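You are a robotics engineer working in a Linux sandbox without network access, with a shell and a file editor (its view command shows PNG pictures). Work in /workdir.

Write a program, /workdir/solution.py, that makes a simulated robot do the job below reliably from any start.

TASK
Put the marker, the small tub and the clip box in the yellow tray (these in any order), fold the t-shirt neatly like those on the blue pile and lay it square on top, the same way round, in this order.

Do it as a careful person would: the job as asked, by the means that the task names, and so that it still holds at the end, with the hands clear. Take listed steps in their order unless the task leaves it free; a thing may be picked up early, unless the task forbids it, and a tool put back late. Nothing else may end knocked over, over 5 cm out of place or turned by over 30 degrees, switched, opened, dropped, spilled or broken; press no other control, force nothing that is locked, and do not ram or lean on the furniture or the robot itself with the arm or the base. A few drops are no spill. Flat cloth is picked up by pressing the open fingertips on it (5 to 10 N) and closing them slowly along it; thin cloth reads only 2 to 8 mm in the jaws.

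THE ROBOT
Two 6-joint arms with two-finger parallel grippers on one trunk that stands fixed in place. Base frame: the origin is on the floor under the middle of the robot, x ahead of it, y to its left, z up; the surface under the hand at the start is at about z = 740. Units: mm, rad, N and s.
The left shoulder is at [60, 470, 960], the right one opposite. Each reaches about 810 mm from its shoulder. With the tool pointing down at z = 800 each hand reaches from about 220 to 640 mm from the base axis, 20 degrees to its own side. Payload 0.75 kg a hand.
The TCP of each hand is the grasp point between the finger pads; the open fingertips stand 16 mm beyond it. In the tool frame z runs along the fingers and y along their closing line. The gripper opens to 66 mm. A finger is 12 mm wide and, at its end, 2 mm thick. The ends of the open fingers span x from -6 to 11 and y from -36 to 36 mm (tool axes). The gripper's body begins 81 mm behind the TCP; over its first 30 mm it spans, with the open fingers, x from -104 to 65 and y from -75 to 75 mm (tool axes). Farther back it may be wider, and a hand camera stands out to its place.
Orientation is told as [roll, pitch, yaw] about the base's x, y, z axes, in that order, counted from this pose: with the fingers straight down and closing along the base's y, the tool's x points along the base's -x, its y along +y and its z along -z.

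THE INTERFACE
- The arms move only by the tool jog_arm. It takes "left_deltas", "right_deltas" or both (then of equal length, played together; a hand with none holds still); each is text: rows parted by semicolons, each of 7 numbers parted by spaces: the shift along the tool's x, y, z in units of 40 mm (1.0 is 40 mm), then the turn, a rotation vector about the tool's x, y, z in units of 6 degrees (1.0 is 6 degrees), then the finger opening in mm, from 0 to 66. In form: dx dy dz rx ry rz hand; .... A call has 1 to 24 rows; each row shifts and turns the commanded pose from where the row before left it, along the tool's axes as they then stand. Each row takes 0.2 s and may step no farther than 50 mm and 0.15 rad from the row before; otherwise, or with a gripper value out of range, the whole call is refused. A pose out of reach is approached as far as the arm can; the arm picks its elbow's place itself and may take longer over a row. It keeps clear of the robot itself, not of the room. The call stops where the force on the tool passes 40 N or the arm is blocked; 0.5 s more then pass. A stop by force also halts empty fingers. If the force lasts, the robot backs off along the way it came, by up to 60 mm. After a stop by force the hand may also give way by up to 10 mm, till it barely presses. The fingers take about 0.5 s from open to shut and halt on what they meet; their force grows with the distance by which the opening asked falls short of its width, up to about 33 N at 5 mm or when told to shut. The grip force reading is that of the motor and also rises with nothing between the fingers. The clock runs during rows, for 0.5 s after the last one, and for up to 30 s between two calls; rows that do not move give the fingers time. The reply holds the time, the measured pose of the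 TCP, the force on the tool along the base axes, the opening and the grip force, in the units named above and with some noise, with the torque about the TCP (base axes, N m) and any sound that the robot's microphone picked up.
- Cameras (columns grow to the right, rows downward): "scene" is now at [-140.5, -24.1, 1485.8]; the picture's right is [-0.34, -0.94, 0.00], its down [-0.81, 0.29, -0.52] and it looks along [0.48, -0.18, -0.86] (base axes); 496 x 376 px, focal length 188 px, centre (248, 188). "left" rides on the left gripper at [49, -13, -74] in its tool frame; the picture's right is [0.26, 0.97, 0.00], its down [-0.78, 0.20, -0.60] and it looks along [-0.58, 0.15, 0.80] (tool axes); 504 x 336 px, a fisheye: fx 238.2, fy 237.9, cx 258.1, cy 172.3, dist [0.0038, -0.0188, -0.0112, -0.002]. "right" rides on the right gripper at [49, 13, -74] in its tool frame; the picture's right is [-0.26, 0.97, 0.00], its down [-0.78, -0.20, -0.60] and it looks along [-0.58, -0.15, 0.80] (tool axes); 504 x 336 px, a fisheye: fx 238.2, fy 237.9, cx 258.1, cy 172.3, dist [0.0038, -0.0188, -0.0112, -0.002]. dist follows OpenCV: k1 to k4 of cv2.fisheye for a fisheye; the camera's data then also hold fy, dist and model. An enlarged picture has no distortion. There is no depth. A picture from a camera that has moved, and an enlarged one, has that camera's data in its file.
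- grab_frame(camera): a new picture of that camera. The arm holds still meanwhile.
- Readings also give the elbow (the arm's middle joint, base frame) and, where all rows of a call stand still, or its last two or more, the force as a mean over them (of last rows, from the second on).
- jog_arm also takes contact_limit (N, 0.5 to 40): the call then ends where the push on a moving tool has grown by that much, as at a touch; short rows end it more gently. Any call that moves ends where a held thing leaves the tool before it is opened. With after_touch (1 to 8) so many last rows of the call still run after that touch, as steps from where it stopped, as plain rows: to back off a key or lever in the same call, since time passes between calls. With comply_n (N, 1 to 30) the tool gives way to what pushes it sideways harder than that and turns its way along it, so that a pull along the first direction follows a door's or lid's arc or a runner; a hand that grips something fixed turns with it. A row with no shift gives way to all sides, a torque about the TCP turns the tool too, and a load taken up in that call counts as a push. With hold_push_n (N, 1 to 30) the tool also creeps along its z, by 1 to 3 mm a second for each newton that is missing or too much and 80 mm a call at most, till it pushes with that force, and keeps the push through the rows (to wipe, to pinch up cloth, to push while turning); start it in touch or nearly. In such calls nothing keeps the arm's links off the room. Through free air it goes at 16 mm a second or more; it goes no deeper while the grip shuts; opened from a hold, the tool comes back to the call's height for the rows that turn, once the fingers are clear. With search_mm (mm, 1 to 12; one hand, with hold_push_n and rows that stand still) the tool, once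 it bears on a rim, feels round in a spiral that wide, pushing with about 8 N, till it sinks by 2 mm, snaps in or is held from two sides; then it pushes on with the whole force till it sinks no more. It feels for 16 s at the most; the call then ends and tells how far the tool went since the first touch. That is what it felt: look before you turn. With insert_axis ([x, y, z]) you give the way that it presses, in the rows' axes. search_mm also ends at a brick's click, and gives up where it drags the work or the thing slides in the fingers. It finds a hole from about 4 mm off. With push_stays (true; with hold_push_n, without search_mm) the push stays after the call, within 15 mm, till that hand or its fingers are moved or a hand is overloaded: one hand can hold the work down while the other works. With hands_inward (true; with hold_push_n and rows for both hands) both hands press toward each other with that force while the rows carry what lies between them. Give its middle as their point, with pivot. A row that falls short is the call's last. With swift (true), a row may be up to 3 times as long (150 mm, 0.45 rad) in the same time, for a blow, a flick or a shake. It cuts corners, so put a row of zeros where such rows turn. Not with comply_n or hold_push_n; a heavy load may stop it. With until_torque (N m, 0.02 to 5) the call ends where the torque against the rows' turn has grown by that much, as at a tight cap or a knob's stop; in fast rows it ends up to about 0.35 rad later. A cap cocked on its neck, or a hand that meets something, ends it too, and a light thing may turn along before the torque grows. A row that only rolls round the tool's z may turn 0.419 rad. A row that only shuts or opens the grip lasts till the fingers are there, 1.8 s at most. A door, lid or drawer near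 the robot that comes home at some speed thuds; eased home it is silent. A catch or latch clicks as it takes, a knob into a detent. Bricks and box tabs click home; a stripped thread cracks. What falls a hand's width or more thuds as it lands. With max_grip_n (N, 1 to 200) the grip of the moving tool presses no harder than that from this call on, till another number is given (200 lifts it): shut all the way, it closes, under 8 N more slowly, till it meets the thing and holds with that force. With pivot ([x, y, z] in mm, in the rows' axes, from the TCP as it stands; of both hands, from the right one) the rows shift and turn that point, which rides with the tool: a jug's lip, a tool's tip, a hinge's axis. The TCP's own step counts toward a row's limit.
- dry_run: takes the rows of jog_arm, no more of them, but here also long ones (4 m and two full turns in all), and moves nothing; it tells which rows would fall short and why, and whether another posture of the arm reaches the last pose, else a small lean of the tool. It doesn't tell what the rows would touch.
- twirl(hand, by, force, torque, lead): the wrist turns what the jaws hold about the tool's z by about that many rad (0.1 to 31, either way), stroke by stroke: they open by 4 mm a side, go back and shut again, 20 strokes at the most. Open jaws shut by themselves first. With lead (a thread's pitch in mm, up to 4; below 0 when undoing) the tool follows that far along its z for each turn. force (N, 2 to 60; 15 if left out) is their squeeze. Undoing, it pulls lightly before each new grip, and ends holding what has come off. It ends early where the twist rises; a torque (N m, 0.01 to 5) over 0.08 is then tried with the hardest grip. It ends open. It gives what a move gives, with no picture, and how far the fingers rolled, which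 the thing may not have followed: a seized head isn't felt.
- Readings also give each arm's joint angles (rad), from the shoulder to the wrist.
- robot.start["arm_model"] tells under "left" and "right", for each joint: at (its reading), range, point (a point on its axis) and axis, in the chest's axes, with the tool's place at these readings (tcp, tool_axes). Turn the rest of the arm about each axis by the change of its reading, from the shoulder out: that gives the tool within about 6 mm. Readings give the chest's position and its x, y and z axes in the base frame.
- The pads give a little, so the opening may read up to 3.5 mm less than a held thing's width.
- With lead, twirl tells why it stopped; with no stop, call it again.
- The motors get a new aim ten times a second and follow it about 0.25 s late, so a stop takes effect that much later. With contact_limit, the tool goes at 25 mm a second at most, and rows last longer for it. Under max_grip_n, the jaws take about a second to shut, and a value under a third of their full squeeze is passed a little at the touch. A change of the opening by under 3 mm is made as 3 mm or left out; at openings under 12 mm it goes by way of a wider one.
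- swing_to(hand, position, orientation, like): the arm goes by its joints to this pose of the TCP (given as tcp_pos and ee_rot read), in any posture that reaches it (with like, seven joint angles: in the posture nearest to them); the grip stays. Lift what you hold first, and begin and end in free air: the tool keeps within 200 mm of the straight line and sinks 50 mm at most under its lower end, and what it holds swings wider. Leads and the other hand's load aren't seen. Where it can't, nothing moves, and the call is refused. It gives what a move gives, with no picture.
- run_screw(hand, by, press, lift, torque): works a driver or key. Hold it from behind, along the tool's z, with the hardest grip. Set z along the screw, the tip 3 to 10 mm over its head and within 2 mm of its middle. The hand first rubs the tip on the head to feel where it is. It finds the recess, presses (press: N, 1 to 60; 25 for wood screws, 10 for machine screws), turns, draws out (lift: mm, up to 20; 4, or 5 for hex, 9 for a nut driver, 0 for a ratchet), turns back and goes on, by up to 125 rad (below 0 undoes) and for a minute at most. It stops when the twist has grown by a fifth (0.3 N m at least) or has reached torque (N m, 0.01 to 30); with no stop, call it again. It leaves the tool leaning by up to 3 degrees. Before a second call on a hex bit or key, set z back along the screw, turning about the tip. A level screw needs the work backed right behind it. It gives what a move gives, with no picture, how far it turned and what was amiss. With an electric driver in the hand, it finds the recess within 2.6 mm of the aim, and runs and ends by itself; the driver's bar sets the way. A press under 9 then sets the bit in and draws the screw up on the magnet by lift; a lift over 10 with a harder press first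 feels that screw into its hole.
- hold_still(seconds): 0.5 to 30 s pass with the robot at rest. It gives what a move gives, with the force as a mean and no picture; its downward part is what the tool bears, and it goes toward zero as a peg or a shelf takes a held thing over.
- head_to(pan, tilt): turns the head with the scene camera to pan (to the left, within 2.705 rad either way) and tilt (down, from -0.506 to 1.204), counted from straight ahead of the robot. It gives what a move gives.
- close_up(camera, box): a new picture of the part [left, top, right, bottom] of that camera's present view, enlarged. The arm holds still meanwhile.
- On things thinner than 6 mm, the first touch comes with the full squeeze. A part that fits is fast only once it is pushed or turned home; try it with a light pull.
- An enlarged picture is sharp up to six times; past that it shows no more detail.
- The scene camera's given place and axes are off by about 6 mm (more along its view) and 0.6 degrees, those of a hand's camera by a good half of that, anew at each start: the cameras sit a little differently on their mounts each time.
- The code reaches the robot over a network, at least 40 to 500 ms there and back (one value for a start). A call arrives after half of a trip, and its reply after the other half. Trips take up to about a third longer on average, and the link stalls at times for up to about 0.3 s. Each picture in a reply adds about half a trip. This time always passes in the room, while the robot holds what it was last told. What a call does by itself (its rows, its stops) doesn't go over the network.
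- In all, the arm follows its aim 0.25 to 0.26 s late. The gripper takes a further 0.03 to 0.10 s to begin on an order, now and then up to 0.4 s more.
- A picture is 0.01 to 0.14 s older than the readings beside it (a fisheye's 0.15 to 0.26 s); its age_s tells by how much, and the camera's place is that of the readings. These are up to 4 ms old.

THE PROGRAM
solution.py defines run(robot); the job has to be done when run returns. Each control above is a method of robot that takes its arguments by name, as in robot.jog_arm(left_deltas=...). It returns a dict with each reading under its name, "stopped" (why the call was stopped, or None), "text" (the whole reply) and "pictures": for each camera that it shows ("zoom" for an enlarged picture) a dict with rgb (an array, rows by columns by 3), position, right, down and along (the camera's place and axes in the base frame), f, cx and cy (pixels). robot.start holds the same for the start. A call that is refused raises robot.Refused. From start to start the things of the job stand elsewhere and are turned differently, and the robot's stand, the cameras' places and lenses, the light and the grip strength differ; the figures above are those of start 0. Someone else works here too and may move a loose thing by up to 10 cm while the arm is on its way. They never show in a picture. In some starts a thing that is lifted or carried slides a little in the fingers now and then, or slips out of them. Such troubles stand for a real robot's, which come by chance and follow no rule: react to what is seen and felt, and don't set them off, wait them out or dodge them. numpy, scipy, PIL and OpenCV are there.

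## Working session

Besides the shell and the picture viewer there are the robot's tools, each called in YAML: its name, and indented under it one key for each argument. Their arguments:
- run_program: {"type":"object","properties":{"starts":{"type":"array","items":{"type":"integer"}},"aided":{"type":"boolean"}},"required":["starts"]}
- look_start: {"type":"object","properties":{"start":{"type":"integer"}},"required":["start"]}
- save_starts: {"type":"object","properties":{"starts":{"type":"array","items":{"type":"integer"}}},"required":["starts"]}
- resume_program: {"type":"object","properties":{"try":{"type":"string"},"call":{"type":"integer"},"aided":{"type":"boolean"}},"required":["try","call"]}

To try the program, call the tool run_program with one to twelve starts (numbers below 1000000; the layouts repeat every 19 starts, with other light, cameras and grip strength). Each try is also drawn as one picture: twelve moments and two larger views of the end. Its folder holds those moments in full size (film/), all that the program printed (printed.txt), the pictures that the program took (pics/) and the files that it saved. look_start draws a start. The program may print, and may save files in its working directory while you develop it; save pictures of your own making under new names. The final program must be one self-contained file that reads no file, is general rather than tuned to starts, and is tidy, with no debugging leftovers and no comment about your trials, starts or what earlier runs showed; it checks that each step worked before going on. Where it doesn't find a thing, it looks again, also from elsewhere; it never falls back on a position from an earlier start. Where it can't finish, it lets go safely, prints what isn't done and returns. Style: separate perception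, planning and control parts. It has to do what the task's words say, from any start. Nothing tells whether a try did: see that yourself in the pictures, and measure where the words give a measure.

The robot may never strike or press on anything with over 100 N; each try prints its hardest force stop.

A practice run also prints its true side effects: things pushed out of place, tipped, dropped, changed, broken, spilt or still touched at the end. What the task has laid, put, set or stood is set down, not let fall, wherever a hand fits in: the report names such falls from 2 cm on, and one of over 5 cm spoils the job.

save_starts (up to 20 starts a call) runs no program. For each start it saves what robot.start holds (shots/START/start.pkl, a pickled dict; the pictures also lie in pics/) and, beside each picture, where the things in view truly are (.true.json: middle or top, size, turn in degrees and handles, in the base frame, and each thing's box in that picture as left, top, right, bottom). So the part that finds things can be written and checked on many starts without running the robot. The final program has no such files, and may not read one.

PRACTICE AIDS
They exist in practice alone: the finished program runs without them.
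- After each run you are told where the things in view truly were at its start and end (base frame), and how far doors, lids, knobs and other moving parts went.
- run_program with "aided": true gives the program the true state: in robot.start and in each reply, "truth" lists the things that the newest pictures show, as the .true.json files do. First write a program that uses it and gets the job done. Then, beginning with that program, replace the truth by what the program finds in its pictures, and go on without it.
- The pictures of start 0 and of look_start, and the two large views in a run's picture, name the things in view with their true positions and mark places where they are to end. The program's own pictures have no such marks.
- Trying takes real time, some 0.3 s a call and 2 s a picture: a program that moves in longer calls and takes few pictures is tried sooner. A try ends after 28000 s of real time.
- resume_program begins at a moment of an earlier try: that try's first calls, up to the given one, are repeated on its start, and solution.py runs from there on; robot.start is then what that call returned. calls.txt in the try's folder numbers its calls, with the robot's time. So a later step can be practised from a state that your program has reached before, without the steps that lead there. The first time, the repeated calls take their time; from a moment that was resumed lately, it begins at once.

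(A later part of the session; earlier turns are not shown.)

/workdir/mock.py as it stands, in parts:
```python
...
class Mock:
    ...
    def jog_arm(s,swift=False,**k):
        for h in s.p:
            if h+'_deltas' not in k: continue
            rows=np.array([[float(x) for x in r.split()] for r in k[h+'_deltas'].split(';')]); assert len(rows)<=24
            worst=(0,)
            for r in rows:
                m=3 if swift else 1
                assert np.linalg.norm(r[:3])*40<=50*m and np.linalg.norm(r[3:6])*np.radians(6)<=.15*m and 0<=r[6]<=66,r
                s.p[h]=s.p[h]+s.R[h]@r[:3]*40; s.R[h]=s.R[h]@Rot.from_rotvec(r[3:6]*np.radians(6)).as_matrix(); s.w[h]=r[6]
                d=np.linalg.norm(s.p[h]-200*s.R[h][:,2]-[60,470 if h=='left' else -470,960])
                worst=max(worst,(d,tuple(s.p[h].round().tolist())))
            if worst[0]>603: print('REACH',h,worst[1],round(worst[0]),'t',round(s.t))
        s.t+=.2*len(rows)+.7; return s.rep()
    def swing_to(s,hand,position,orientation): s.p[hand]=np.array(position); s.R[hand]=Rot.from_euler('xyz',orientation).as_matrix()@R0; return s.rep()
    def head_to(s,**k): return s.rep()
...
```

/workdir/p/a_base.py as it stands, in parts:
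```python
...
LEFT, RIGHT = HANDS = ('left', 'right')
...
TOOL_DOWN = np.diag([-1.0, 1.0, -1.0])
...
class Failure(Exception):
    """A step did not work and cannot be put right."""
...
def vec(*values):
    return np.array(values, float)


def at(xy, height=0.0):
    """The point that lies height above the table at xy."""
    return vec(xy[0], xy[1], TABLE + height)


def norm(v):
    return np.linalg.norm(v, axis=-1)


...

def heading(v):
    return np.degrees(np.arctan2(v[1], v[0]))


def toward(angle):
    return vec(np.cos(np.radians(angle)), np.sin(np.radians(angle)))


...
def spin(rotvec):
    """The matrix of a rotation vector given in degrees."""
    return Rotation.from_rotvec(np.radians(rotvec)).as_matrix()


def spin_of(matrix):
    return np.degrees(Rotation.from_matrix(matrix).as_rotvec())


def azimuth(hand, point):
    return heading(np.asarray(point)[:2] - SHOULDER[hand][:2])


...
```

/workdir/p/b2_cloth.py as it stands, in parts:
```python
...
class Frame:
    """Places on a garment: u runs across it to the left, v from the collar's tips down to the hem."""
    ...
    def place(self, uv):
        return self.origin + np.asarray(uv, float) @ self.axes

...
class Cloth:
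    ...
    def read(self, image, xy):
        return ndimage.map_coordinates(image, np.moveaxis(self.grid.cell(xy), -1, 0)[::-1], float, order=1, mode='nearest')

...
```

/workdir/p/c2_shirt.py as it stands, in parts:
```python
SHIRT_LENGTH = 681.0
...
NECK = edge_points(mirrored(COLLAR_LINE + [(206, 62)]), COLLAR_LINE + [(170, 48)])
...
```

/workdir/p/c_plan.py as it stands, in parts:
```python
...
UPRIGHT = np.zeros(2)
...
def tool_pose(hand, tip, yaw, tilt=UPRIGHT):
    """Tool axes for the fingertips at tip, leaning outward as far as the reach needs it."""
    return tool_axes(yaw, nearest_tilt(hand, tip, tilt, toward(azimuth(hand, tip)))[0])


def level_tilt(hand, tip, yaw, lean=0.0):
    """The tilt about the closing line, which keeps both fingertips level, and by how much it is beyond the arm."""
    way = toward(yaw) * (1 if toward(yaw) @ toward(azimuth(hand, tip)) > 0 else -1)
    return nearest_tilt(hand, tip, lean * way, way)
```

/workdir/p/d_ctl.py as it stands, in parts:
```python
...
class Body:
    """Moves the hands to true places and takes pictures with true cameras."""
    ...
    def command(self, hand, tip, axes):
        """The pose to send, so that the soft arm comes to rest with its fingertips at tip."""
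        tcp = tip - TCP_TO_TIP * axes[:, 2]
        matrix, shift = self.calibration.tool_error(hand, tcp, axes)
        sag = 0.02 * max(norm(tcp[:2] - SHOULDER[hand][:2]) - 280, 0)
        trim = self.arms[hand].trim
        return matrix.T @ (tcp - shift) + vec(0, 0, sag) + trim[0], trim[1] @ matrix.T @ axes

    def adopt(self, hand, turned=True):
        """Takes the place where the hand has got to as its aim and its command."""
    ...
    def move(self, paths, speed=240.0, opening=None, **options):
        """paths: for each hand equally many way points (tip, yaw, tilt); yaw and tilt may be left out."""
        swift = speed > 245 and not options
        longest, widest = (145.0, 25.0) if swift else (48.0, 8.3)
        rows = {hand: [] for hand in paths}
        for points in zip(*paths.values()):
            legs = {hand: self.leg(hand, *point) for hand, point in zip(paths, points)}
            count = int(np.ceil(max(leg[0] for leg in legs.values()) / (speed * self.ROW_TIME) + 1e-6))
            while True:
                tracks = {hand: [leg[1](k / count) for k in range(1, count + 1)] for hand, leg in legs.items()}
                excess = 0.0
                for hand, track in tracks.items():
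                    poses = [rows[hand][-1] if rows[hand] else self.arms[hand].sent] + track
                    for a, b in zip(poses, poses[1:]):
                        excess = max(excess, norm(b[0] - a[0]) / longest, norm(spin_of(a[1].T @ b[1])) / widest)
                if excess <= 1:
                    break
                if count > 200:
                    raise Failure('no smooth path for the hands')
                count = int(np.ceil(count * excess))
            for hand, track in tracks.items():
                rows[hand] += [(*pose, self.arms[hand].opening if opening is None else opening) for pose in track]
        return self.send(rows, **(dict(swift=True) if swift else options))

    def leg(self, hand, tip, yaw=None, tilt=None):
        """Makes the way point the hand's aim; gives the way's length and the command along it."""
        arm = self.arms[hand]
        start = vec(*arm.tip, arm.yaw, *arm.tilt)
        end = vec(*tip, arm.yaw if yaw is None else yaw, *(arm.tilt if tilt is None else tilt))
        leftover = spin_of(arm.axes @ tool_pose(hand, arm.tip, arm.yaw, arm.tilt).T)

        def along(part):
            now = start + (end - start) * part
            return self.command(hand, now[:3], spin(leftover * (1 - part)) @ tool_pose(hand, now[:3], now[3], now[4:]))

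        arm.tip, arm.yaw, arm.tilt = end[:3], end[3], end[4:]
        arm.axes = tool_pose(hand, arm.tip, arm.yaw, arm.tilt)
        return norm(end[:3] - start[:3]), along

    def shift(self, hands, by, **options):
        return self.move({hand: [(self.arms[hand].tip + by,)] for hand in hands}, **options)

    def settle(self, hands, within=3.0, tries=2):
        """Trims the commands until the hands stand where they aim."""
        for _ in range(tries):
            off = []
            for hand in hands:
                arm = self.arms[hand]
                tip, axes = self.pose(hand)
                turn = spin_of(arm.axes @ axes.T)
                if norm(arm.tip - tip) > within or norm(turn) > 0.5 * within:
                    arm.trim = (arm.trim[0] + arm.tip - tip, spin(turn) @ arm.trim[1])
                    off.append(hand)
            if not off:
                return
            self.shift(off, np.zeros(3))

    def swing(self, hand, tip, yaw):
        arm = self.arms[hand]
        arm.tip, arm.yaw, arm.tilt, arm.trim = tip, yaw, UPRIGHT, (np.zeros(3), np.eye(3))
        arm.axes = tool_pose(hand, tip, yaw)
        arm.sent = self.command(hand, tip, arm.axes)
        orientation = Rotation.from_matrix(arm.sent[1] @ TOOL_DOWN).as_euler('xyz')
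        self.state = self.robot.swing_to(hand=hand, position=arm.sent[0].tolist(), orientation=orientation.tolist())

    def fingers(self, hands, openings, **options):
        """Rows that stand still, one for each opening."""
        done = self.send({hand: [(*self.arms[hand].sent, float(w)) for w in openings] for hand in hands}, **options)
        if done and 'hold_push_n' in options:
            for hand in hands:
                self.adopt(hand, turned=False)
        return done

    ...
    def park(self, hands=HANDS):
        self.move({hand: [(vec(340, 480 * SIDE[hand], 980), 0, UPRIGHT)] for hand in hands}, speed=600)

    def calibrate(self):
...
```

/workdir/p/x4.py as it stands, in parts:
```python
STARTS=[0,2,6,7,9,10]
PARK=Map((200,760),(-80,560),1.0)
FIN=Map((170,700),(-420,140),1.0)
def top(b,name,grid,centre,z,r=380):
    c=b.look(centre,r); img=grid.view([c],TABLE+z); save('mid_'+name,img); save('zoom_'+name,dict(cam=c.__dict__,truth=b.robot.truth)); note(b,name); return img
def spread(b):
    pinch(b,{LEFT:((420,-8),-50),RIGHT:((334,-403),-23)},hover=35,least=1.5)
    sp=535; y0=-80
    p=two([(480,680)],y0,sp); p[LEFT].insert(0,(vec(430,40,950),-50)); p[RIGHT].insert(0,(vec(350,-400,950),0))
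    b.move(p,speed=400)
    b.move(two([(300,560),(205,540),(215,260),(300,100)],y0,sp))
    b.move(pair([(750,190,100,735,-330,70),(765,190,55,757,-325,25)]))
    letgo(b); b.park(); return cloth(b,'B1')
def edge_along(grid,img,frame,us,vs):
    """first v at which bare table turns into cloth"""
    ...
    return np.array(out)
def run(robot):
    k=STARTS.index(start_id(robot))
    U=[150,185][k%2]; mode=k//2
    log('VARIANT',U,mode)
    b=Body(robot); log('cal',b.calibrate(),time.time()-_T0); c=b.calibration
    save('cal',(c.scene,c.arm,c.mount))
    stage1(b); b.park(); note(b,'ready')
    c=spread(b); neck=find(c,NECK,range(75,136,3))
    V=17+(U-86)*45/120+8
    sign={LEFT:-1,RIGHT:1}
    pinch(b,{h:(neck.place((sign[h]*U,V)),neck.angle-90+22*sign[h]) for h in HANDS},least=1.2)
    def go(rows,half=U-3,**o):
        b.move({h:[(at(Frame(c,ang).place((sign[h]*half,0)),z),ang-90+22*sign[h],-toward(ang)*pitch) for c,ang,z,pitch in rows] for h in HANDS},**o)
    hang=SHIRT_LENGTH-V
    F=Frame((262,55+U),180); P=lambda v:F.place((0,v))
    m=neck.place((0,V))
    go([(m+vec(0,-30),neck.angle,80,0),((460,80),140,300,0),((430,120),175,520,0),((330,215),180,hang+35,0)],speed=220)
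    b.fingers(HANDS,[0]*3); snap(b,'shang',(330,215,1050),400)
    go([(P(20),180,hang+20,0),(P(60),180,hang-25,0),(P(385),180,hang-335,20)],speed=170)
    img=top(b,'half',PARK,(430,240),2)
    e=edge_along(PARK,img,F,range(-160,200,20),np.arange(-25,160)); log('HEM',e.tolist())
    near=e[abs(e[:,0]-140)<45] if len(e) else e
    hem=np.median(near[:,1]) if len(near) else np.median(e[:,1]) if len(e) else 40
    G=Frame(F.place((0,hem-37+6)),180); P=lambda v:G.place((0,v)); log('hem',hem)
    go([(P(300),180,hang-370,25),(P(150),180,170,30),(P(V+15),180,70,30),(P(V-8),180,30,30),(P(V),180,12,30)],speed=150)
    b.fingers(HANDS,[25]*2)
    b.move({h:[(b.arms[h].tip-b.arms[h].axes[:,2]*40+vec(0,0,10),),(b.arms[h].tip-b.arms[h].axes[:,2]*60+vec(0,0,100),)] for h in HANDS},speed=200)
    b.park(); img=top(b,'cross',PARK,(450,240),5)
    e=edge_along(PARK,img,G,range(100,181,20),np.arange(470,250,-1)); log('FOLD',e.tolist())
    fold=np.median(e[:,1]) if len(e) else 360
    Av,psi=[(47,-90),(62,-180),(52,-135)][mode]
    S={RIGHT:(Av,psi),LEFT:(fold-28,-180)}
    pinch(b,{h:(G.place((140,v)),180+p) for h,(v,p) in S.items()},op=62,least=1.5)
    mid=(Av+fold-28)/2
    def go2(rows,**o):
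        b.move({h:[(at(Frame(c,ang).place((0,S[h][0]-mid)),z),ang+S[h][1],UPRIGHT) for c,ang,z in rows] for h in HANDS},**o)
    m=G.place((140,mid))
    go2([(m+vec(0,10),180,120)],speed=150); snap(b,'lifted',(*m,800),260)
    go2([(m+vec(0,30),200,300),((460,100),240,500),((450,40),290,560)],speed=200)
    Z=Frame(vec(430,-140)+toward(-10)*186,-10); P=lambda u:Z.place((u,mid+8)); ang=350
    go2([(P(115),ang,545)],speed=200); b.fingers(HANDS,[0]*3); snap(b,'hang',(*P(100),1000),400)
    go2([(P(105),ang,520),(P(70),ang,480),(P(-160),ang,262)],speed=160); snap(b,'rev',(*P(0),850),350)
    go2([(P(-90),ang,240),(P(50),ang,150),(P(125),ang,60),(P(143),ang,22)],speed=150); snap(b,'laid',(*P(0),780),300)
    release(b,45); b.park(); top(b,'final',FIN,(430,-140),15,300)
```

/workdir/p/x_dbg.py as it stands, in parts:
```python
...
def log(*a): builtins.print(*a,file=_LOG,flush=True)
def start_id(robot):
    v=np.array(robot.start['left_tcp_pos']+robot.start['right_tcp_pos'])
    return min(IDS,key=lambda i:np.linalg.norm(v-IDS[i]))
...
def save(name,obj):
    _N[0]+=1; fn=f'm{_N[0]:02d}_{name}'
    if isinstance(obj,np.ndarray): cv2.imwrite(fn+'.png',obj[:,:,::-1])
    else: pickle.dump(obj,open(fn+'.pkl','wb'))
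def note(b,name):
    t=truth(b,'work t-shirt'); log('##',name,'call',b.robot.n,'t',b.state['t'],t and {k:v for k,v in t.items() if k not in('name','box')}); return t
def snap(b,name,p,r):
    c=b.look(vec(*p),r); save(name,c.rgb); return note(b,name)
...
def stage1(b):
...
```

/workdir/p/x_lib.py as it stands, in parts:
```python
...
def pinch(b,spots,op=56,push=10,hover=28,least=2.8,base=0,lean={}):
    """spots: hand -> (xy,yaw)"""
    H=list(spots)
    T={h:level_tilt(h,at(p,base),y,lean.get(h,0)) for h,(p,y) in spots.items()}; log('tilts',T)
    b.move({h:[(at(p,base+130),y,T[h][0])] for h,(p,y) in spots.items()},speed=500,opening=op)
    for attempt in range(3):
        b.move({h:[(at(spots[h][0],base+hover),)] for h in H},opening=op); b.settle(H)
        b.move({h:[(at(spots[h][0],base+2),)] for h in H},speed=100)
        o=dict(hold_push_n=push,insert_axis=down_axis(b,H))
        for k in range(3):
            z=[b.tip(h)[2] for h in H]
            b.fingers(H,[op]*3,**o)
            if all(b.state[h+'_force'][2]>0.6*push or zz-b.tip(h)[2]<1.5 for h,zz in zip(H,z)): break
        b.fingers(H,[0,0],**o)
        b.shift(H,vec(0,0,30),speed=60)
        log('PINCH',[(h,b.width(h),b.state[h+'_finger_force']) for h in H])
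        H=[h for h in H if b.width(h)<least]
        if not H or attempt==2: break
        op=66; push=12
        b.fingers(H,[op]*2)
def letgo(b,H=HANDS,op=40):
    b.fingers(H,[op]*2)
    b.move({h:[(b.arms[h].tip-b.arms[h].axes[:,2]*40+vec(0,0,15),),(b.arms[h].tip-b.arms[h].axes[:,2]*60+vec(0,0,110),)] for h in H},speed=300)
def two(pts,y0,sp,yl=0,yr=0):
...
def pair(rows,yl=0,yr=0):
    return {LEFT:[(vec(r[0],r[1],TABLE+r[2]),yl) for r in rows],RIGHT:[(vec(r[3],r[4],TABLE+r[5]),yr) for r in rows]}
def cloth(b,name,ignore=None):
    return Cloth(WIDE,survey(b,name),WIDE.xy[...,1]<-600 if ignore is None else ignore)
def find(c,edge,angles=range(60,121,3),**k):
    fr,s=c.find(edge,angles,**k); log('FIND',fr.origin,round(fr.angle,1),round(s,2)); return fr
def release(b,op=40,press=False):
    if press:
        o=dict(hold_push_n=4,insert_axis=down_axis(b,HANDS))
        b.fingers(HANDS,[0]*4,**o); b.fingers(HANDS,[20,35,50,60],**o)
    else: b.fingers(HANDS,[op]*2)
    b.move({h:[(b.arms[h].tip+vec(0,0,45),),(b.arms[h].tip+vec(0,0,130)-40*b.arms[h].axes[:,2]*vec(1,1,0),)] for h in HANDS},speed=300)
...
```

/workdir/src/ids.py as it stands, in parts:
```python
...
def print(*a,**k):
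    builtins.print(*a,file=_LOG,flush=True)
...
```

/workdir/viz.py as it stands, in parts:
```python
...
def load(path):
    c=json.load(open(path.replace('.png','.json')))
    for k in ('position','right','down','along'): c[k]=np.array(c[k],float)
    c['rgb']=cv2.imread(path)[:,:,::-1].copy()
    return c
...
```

```bash
cd /workdir && python3 - <<'E'
s=open('p/d_ctl.py').read()
s=s.replace('''                if norm(arm.tip - tip) > within or norm(turn) > 0.5 * within:
                    arm.trim = (arm.trim[0] + arm.tip - tip, spin(turn) @ arm.trim[1])
                    off.append(hand)
            if not off:
                return
            self.shift(off, np.zeros(3))
''','''                if norm(arm.tip - tip) > within or norm(turn) > 0.5 * within:
                    arm.trim = (limited(arm.trim[0] + arm.tip - tip, 30),
                                spin(limited(spin_of(spin(turn) @ arm.trim[1]), 4)))
                    off.append(hand)
            if not off:
                return
            self.shift(off, np.zeros(3))

    def resync(self, hands):
        """Pressing leaves the robot's own command at an unknown depth: sends the pose anew as a whole."""
        for hand in hands:
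            tcp, axes = self.arms[hand].sent
            orientation = Rotation.from_matrix(axes @ TOOL_DOWN).as_euler('xyz')
            try:
                self.state = self.robot.swing_to(hand=hand, position=tcp.tolist(), orientation=orientation.tolist(),
                                                 like=self.state[hand + '_joint angles'])
            except self.robot.Refused as e:
                log('RESYNC REFUSED', hand, e)
''')
s=s.replace('''                if excess <= 1:
                    break
                if count > 200:
                    raise Failure('no smooth path for the hands')
                count = int(np.ceil(count * excess))
''','''                if excess <= 1:
                    break
                if count > 200:
                    raise Failure('no smooth path for the hands')
                count = int(np.ceil(count * excess))
''')
s=s.replace('''        leftover = spin_of(arm.axes @ tool_pose(hand, arm.tip, arm.yaw, arm.tilt).T)

        def along(part):
            now = start + (end - start) * part
            return self.command(hand, now[:3], spin(leftover * (1 - part)) @ tool_pose(hand, now[:3], now[3], now[4:]))
''','''        tcp, axes = self.command(hand, arm.tip, tool_pose(hand, arm.tip, arm.yaw, arm.tilt))
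        leftover = arm.sent[0] - tcp, spin_of(arm.sent[1] @ axes.T)

        def along(part):
            now = start + (end - start) * part
            tcp, axes = self.command(hand, now[:3], tool_pose(hand, now[:3], now[3], now[4:]))
            return tcp + leftover[0] * (1 - part), spin(leftover[1] * (1 - part)) @ axes
''')
s=s.replace('''                rows[hand] += [(*pose, self.arms[hand].opening if opening is None else opening) for pose in track]
        return self.send''','''                rows[hand] += [(*pose, self.arms[hand].opening if opening is None else opening) for pose in track]
        return self.send''')
s=s.replace('''            legs = {hand: self.leg(hand, *point) for hand, point in zip(paths, points)}''','''            last = {hand: rows[hand][-1] if rows[hand] else self.arms[hand].sent for hand in paths}
            legs = {hand: self.leg(hand, last[hand], *point) for hand, point in zip(paths, points)}''')
s=s.replace("poses = [rows[hand][-1] if rows[hand] else self.arms[hand].sent] + track","poses = [last[hand]] + track")
s=s.replace("def leg(self, hand, tip, yaw=None, tilt=None):","def leg(self, hand, last, tip, yaw=None, tilt=None):")
s=s.replace("leftover = arm.sent[0] - tcp, spin_of(arm.sent[1] @ axes.T)","leftover = last[0] - tcp, spin_of(last[1] @ axes.T)")
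open('p/d_ctl.py','w').write(s)
s=open('p/a_base.py').read()
s=s.replace('''def heading(v):''','''def limited(v, most):
    return v * min(1.0, most / (norm(v) + 1e-9))


def heading(v):''')
open('p/a_base.py','w').write(s)
s=open('p/x_lib.py').read()
s=s.replace("b.shift(H,vec(0,0,30),speed=60)","b.shift(H,vec(0,0,55),speed=80); b.resync(H)")
s=s.replace('''    b.move({h:[(b.arms[h].tip-b.arms[h].axes[:,2]*40+vec(0,0,15),),(b.arms[h].tip-b.arms[h].axes[:,2]*60+vec(0,0,110),)] for h in H},speed=300)''','''    b.move({h:[(b.arms[h].tip+vec(0,0,40),),(b.arms[h].tip-b.arms[h].axes[:,2]*vec(40,40,0)+vec(0,0,130),)] for h in H},speed=240)''')
s+='''
def reach_yaw(h,p,yaw,base=0):
    for d in sorted(range(-60,61,5),key=abs):
        if level_tilt(h,at(p,base)+vec(*toward(azimuth(h,p))*8,0),yaw+d)[1]<0.5: return yaw+d
    return yaw
def resume(b,robot):
    r=RESUME.get(round(robot.start['t'],1))
    if r:
        c=b.calibration; c.scene=vec(*r[0]); c.arm={h:vec(*r[1][h]) for h in HANDS}; c.mount={h:vec(*r[2][h]) for h in HANDS}
        for h in HANDS:
            b.adopt(h); b.arms[h].opening=40
        b.park(); b.resync(HANDS)
        return r[3]
'''
open('p/x_lib.py','w').write(s)
s=open('mock.py').read()
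s=s.replace("                worst=max(worst,(d,","""                sh=np.array([60,470 if h=='left' else -470,960.]); J=G['joint_axes'](h,s.p[h],s.R[h]); a5=J[4][0]
                j6=np.degrees(np.arctan2(np.cross(a5,s.R[h][:,1])@s.R[h][:,2],a5@s.R[h][:,1]))
                if s.j6[h] is not None: j6=s.j6[h]+(j6-s.j6[h]+180)%360-180
                s.j6[h]=j6; j5=np.degrees(np.arccos(np.clip(J[3][0]@s.R[h][:,2],-1,1))); j4=np.degrees(np.arccos(np.clip(a5@J[1][0],-1,1)))
                if abs(j6)>168 or j5<12 or j5>124 or j4>100: bad=(round(j4),round(j5),round(j6),s.p[h].round().tolist())
                worst=max(worst,(d,""").replace("worst=(0,)","worst=(0,); bad=None").replace("            if worst[0]>603:","            if bad: print('JOINT',h,bad,'t',round(s.t))\n            if worst[0]>603:")
s=s.replace("def swing_to(s,hand,position,orientation): ","def swing_to(s,hand,position,orientation,like=None): s.j6[hand]=s.j6[hand] if like else None; ")
s=s.replace("    m=Mock(","    G=g; m=Mock(")
open('mock.py','w').write(s)
s=open('p/x4.py').read()
a=s.index('def run(robot)')
s=s[:a].replace("b.move(pair([(750,190,100,735,-330,70),(765,190,55,757,-325,25)]))","b.move(pair([(740,180,100,720,-335,70),(750,180,35,742,-335,20)]))")+'''def run(robot):
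    b=Body(robot); k=resume(b,robot)
    if k is None:
        k=STARTS.index(start_id(robot))
        log('cal',b.calibrate(),time.time()-_T0); c=b.calibration
        save('cal',(c.scene,c.arm,c.mount))
        stage1(b); b.park(); note(b,'ready'); c=spread(b)
    else: c=cloth(b,'B1')
    U=190; mode=k%3
    log('VARIANT',U,mode)
    neck=find(c,NECK,range(75,136,3))
    V=17+(U-86)*45/120+8
    sign={LEFT:-1,RIGHT:1}
    P={h:neck.place((sign[h]*U,V)) for h in HANDS}
    yaw={h:reach_yaw(h,P[h],neck.angle-90+22*sign[h]) for h in HANDS}
    pinch(b,{h:(P[h],yaw[h]) for h in HANDS},least=1.2)
    def go(rows,half=U-3,**o):
        b.move({h:[(at(Frame(c,ang).place((sign[h]*half,0)),z),ang-neck.angle+yaw[h],-toward(ang)*pitch) for c,ang,z,pitch in rows] for h in HANDS},**o)
    hang=SHIRT_LENGTH-V+45
    F=Frame((262,55+U),180); P=lambda v:F.place((0,v))
    m=neck.place((0,V))
    go([(m+vec(0,-30),neck.angle,100,0),((460,80),140,300,0),((420,130),175,560,0),((290,235),180,hang+45,0)],speed=220)
    b.fingers(HANDS,[0]*3); snap(b,'shang',(330,215,1050),400)
    go([(P(0),180,hang+25,0),(P(65),180,hang-30,0),(P(385),180,280,20)],speed=170)
    img=top(b,'half',PARK,(430,240),2)
    e=edge_along(PARK,img,F,range(-160,200,20),np.arange(-20,160)); log('HEM',e.tolist())
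    near=e[abs(e[:,0]-140)<45] if len(e) else e
    hem=np.median(near[:,1]) if len(near) else np.median(e[:,1]) if len(e) else 40
    G=Frame(F.place((0,hem-37+3)),180); P=lambda v:G.place((0,v)); log('hem',hem)
    go([(P(300),180,260,25),(P(150),180,170,30),(P(V+15),180,70,30),(P(V-8),180,30,30),(P(V),180,12,30)],speed=150)
    b.fingers(HANDS,[25]*2)
    b.move({h:[(b.arms[h].tip-b.arms[h].axes[:,2]*40+vec(0,0,10),),(b.arms[h].tip-b.arms[h].axes[:,2]*60+vec(0,0,100),)] for h in HANDS},speed=200)
    b.park(); img=top(b,'cross',PARK,(450,240),5)
    e=edge_along(PARK,img,G,range(100,181,20),np.arange(470,250,-1)); log('FOLD',e.tolist())
    fold=np.median(e[:,1]) if len(e) else 360
    Av,psi=[(50,-250),(62,-180),(58,-150)][mode]
    S={RIGHT:(Av,psi),LEFT:(fold-28,-360)}
    pinch(b,{h:(G.place((140,v)),180+p) for h,(v,p) in S.items()},op=62,least=1.5)
    mid=(Av+fold-28)/2
    def go2(rows,**o):
        b.move({h:[(at(Frame(c,ang).place((0,S[h][0]-mid)),z),ang+S[h][1],UPRIGHT) for c,ang,z in rows] for h in HANDS},**o)
    m=G.place((140,mid))
    go2([(m+vec(0,30),200,300),((460,100),240,500),((450,40),290,560)],speed=200)
    Z=Frame(vec(430,-140)+toward(-10)*186,-10); P=lambda u:Z.place((u,mid+8)); ang=350
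    go2([(P(115),ang,570)],speed=200); b.fingers(HANDS,[0]*3); snap(b,'hang',(*P(100),1000),400)
    go2([(P(105),ang,520),(P(70),ang,480),(P(-160),ang,262)],speed=160); snap(b,'rev',(*P(0),850),350)
    go2([(P(-90),ang,240),(P(50),ang,150),(P(125),ang,60),(P(143),ang,22)],speed=150); snap(b,'laid',(*P(0),780),300)
    release(b,45); b.park(); top(b,'final',FIN,(430,-140),15,300)
'''
open('p/x4.py','w').write(s)
E
cat > mkres.py <<'E'
# mkres.py run:start:call:tag ...   -> p/x_res.py
import sys,pickle,glob,os
R={}
for a in sys.argv[1:]:
    run,st,call,tag=a.split(':'); d=f'runs/{run}_start{st}'
    t=[float(l.split()[1]) for l in open(d+'/calls.txt') if l.split()[0]==call][0]
    c=pickle.load(open((glob.glob(d+'/m01_cal.pkl') or glob.glob(f'cal/{st}.pkl'))[0],'rb'))
    R[t]=(c[0].round(4).tolist(),{h:v.round(4).tolist() for h,v in c[1].items()},{h:v.round(4).tolist() for h,v in c[2].items()},eval(tag))
    print(a,t)
open('p/x_res.py','w').write(f'RESUME={R}\n')
E
grep -h "## B1" runs/015_start{6,7,9,10}/log.txt | cut -c1-30
```

```text
## B1 call 100 t 131.3 {'centr
## B1 call 105 t 136.8 {'centr
## B1 call 101 t 139.5 {'centr
## B1 call 104 t 161.0 {'centr
```

```bash
cd /workdir && python3 mkres.py 015:6:100:0 015:7:105:1 015:9:101:2 015:10:104:0 && ./mk.sh a_base.py b_see.py b2_cloth.py c_plan.py c2_shirt.py d_ctl.py x_dbg.py x_res.py x_lib.py x4.py; for s in 0 2 6; do python3 mock.py $s; grep tilts tmp/mock/log.txt|tail -2; done
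```

```text
015:6:100:0 131.6
015:7:105:1 137.1
015:9:101:2 140.0
015:10:104:0 161.8
0 ok 161
tilts {'left': (array([ 6.2, -0.8]), np.float64(0.0)), 'right': (array([13.8, 10.4]), np.float64(0.0))}
tilts {'right': (array([-5.3, 14.6]), np.float64(0.0)), 'left': (array([21.2,  0. ]), np.float64(0.0))}
2 ok 162
tilts {'left': (array([ 6.2, -0.8]), np.float64(0.0)), 'right': (array([13.8, 10.4]), np.float64(0.0))}
tilts {'right': (array([40.5,  0. ]), np.float64(17.24623490824993)), 'left': (array([21.2,  0. ]), np.float64(0.0))}
JOINT right (0, 94, -182, [520.0, -318.0, 1022.0]) t 146
JOINT right (0, 96, -169, [544.0, -181.0, 957.0]) t 150
6 ok 159
tilts {'left': (array([ 6.2, -0.8]), np.float64(0.0)), 'right': (array([13.8, 10.4]), np.float64(0.0))}
tilts {'right': (array([12.6,  7.2]), np.float64(0.0)), 'left': (array([21.2,  0. ]), np.float64(0.0))}
```

```bash
cd /workdir && sed -i 's/Av,psi=\[(50,-250),(62,-180),(58,-150)\]\[mode\]/Av,psi=[(50,-250),(62,-168),(50,-270)][mode]/' p/x4.py && sed -n '97,101p' runs/015_start6/calls.txt; python3 mkres.py 015:6:98:0 015:7:103:1 015:9:99:2 015:10:102:0 && ./mk.sh a_base.py b_see.py b2_cloth.py c_plan.py c2_shirt.py d_ctl.py x_dbg.py x_res.py x_lib.py x4.py; for s in 2 6; do python3 mock.py $s; grep tilts tmp/mock/log.txt|tail -1; done
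```

```text
97 129.6 s jog_arm
98 131.3 s jog_arm
99 131.4 s close_up
100 131.6 s close_up
101 133.9 s jog_arm
015:6:98:0 131.3
015:7:103:1 136.8
015:9:99:2 139.5
015:10:102:0 161.0
2 ok 162
tilts {'right': (array([22.7,  4.8]), np.float64(0.0)), 'left': (array([21.2,  0. ]), np.float64(0.0))}
6 ok 158
tilts {'right': (array([-0. , 11.5]), np.float64(0.0)), 'left': (array([21.2,  0. ]), np.float64(0.0))}
```

resume_program:
  try: "015_start10"
  call: 102
  aided: true

```text
start 10: the program ran to its end; ended at 255 s after 49 calls; force stops 0; side effects: none; picture: runs/017_start10/film.png
truly, at the start (base frame, mm): marker middle [663.0, 112.0, 750.0], turned -53.0 degrees; yellow tray top [344.0, 156.0, 744.0], turned -88.0 degrees; small tub middle [493.0, 211.0, 763.0], turned -82.0 degrees; clip box middle [498.0, 64.0, 754.0], turned -114.0 degrees; work t-shirt middle [543.0, -171.0, 757.0], its own corners (two of the hem, then the upper outer ends) [[769.0, -449.0, 742.0], [292.0, -436.0, 742.0], [457.0, 14.0, 743.0], [637.0, 0.0, 741.0]], the middle of its top edge [566.0, -48.0, 776.0], 49% lying open; yellow tray middle [344.0, 156.0, 755.0], turned -88.0 degrees
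truly, at the end (base frame, mm): marker middle [672.0, 421.0, 754.0], turned -87.0 degrees; yellow tray top [712.0, 421.0, 744.0], turned -88.0 degrees; small tub middle [744.0, 471.0, 767.0], turned -83.0 degrees; clip box middle [740.0, 377.0, 758.0], turned -87.0 degrees; work t-shirt middle [437.0, -111.0, 752.0], its own corners (two of the hem, then the upper outer ends) [[603.0, -9.0, 745.0], [544.0, -168.0, 742.0], [491.0, -99.0, 741.0], [521.0, -97.0, 747.0]], the middle of its top edge [617.0, -135.0, 742.0], 30% lying open; folded blue t-shirt middle [612.0, -734.0, 769.0], turned -100.0 degrees; folded blue t-shirt middle [628.0, -732.0, 749.0], turned -103.0 degrees; yellow tray middle [712.0, 421.0, 755.0], turned -88.0 degrees
```

resume_program:
  try: "015_start7"
  call: 103
  aided: true

```text
start 7: the program ran to its end; ended at 221 s after 50 calls; force stops 0; side effects: none; picture: runs/018_start7/film.png
truly, at the start (base frame, mm): marker middle [575.0, 169.0, 750.0], turned -88.0 degrees; yellow tray top [344.0, 221.0, 744.0], turned -91.0 degrees; small tub middle [502.0, 232.0, 763.0], turned -48.0 degrees; clip box middle [497.0, 105.0, 754.0], turned -74.0 degrees; work t-shirt middle [543.0, -171.0, 757.0], its own corners (two of the hem, then the upper outer ends) [[769.0, -450.0, 742.0], [291.0, -436.0, 742.0], [457.0, 14.0, 743.0], [637.0, -1.0, 741.0]], the middle of its top edge [566.0, -48.0, 776.0], 49% lying open; yellow tray middle [344.0, 221.0, 755.0], turned -91.0 degrees
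truly, at the end (base frame, mm): marker middle [670.0, 427.0, 754.0], turned -91.0 degrees; yellow tray top [711.0, 420.0, 744.0], turned -91.0 degrees; small tub middle [744.0, 468.0, 767.0], turned -49.0 degrees; clip box middle [521.0, 207.0, 754.0], turned -105.0 degrees; work t-shirt middle [440.0, -117.0, 753.0], its own corners (two of the hem, then the upper outer ends) [[611.0, -58.0, 741.0], [554.0, -171.0, 741.0], [518.0, -129.0, 745.0], [476.0, -145.0, 747.0]], the middle of its top edge [618.0, -105.0, 742.0], 29% lying open; folded blue t-shirt middle [534.0, -762.0, 769.0], turned -97.0 degrees; folded blue t-shirt middle [550.0, -763.0, 749.0], turned -100.0 degrees; yellow tray middle [711.0, 420.0, 755.0], turned -91.0 degrees
```

```bash
ls -ld --time-style=full-iso /workdir/runs/01[6-9]*
```

```text
drwxr-xr-x 4 agent agent 4096 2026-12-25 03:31:36.947358521 +0000 /workdir/runs/016_start0
drwxr-xr-x 4 agent agent 4096 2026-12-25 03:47:56.995399858 +0000 /workdir/runs/017_start10
drwxr-xr-x 4 agent agent 4096 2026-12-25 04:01:26.135433986 +0000 /workdir/runs/018_start7
```

```bash
cd /workdir && python3 ms.py 01[78] shang,mid_half,mid_cross,_hang,rev,laid,mid_final 4 tmp/a.png; for d in runs/017* runs/018*; do sed 's/insert_axis[^}]*//' $d/log.txt | grep -v "^  #" | sed "s/'corners.*'top_z/'top_z/" | cut -c1-330;  tail -3 $d/log.txt | cut -c1-50; done
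```

```text
## B1 call 7 t 165.7 {'centre': [526.0, -68.0, 740.0], 'top_z': 775.0, 'own_corners': [[376.0, -421.0, 763.0], [739.0, -323.0, 747.0], [788.0, 165.0, 752.0], [226.0, 11.0, 631.0]], 'lies_open': 0.86, 'neck': [446.0, 218.0, 742.0]}
VARIANT 190 0
FIND [442.6 241.4] 102.9 0.99
tilts {'left': (array([11.6, -1.9]), np.float64(0.0)), 'right': (array([15. , 10.4]), np.float64(0.0))}
PINCH [('left', 3.0, 32.6), ('right', 3.3, 10.0)]
## shang call 20 t 193.9 {'centre': [303.0, 241.0, 1180.0], 'top_z': 1452.0, 'own_corners': [[343.0, 93.0, 828.0], [353.0, 367.0, 837.0], [263.0, 448.0, 1283.0], [264.0, 55.0, 1272.0]], 'lies_open': 0.12, 'neck': [244.0, 237.0, 1405.0]}
## half call 22 t 199.5 {'centre': [580.0, 243.0, 835.0], 'top_z': 1035.0, 'own_corners': [[364.0, 88.0, 741.0], [376.0, 400.0, 741.0], [603.0, 455.0, 862.0], [614.0, 34.0, 865.0]], 'lies_open': 0.46, 'neck': [605.0, 241.0, 994.0]}
HEM [[-160, 61], [-140, 58], [-120, 53], [-100, 52], [-80, 50], [-60, 48], [-40, 47], [-20, 45], [0, 44], [20, 44], [40, 42], [60, 42], [80, 42], [100, 43], [120, 45], [140, 50], [160, 55], [180, 80]]
hem 50.0
## cross call 27 t 210.0 {'centre': [462.0, 243.0, 750.0], 'top_z': 782.0, 'own_corners': [[362.0, 91.0, 741.0], [378.0, 396.0, 742.0], [472.0, 467.0, 745.0], [444.0, 34.0, 741.0]], 'lies_open': 0.45, 'neck': [291.0, 236.0, 744.0]}
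FOLD [[100, 346], [120, 344], [140, 342], [160, 339], [180, 339]]
tilts {'right': (array([-6.1, 16.7]), np.float64(0.0)), 'left': (array([18.8,  0. ]), np.float64(0.0))}
PINCH [('right', 5.2, 20.6), ('left', 5.9, 15.3)]
## hang call 41 t 239.6 {'centre': [453.0, -27.0, 1146.0], 'top_z': 1335.0, 'own_corners': [[594.0, -52.0, 1305.0], [564.0, -22.0, 929.0], [479.0, -46.0, 837.0], [551.0, -13.0, 1164.0]], 'lies_open': 0.08, 'neck': [610.0, -92.0, 1187.0]}
## rev call 43 t 244.0 {'centre': [408.0, -275.0, 857.0], 'top_z': 1021.0, 'own_corners': [[554.0, -327.0, 974.0], [538.0, -188.0, 746.0], [493.0, -109.0, 741.0], [484.0, -264.0, 827.0]], 'lies_open': 0.17, 'neck': [572.0, -363.0, 885.0]}
## laid call 45 t 248.6 {'centre': [439.0, -110.0, 752.0], 'top_z': 797.0, 'own_corners': [[606.0, -22.0, 747.0], [545.0, -169.0, 742.0], [492.0, -99.0, 741.0], [524.0, -97.0, 747.0]], 'lies_open': 0.3, 'neck': [620.0, -137.0, 742.0]}
## final call 49 t 254.4 {'centre': [437.0, -111.0, 752.0], 'top_z': 790.0, 'own_corners': [[603.0, -9.0, 745.0], [544.0, -168.0, 742.0], [491.0, -99.0, 741.0], [521.0, -97.0, 747.0]], 'lies_open': 0.3, 'neck': [617.0, -135.0, 742.0]}
  #47 t=252.1 r=810 n=3 {'swift': True} L[319.  29
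  #48 t=254.4 r=813 n=6 {'swift': True} L[343. 474
## final call 49 t 254.4 {'centre': [437.0, -111.0
## B1 call 7 t 140.5 {'centre': [527.0, -58.0, 741.0], 'top_z': 780.0, 'own_corners': [[408.0, -409.0, 755.0], [730.0, -333.0, 757.0], [777.0, 180.0, 753.0], [225.0, 29.0, 637.0]], 'lies_open': 0.87, 'neck': [462.0, 218.0, 746.0]}
VARIANT 190 1
FIND [468.8 253.9] 99.1 0.67
tilts {'left': (array([17.8, -4.1]), np.float64(0.0)), 'right': (array([29.8, 18. ]), np.float64(0.0))}
PINCH [('left', 2.8, 28.3), ('right', 3.1, 8.0)]
## shang call 21 t 165.6 {'centre': [315.0, 236.0, 1185.0], 'top_z': 1455.0, 'own_corners': [[368.0, 63.0, 820.0], [376.0, 417.0, 848.0], [273.0, 401.0, 1313.0], [267.0, 39.0, 1257.0]], 'lies_open': 0.13, 'neck': [243.0, 216.0, 1395.0]}
## half call 23 t 170.4 {'centre': [580.0, 236.0, 837.0], 'top_z': 1033.0, 'own_corners': [[337.0, 63.0, 749.0], [385.0, 425.0, 742.0], [591.0, 438.0, 893.0], [602.0, 33.0, 852.0]], 'lies_open': 0.45, 'neck': [608.0, 219.0, 981.0]}
HEM [[-160, 66], [-140, 63], [-120, 60], [-100, 56], [-80, 52], [-60, 51], [-40, 49], [-20, 49], [0, 47], [20, 47], [40, 46], [60, 46], [80, 46], [100, 46], [120, 47], [140, 51], [160, 56], [180, 63]]
hem 51.0
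## cross call 28 t 180.5 {'centre': [460.0, 237.0, 752.0], 'top_z': 778.0, 'own_corners': [[326.0, 59.0, 744.0], [387.0, 424.0, 742.0], [432.0, 423.0, 758.0], [462.0, 23.0, 748.0]], 'lies_open': 0.44, 'neck': [293.0, 213.0, 744.0]}
FOLD [[100, 334], [120, 333], [140, 332], [160, 331], [180, 329]]
tilts {'right': (array([25.4,  5.4]), np.float64(0.0)), 'left': (array([16.,  0.]), np.float64(0.0))}
PINCH [('right', 7.7, 18.0), ('left', 7.3, 7.6)]
## hang call 42 t 206.7 {'centre': [461.0, -36.0, 1155.0], 'top_z': 1337.0, 'own_corners': [[616.0, -57.0, 1286.0], [594.0, -60.0, 952.0], [533.0, -59.0, 877.0], [515.0, 7.0, 1132.0]], 'lies_open': 0.09, 'neck': [598.0, -87.0, 1246.0]}
## rev call 44 t 210.8 {'centre': [409.0, -276.0, 854.0], 'top_z': 1010.0, 'own_corners': [[559.0, -300.0, 923.0], [555.0, -175.0, 749.0], [517.0, -133.0, 749.0], [438.0, -264.0, 792.0]], 'lies_open': 0.17, 'neck': [567.0, -341.0, 911.0]}
## laid call 46 t 214.8 {'centre': [440.0, -116.0, 753.0], 'top_z': 790.0, 'own_corners': [[611.0, -56.0, 742.0], [554.0, -170.0, 741.0], [519.0, -129.0, 745.0], [476.0, -145.0, 747.0]], 'lies_open': 0.29, 'neck': [617.0, -102.0, 750.0]}
## final call 50 t 220.8 {'centre': [440.0, -117.0, 753.0], 'top_z': 787.0, 'own_corners': [[611.0, -58.0, 741.0], [554.0, -171.0, 741.0], [518.0, -129.0, 745.0], [476.0, -145.0, 747.0]], 'lies_open': 0.29, 'neck': [618.0, -105.0, 742.0]}
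  #48 t=218.3 r=721 n=3 {'swift': True} L[326.  27
  #49 t=220.8 r=725 n=9 {'swift': True} L[338. 478
## final call 50 t 220.8 {'centre': [440.0, -117.0
```

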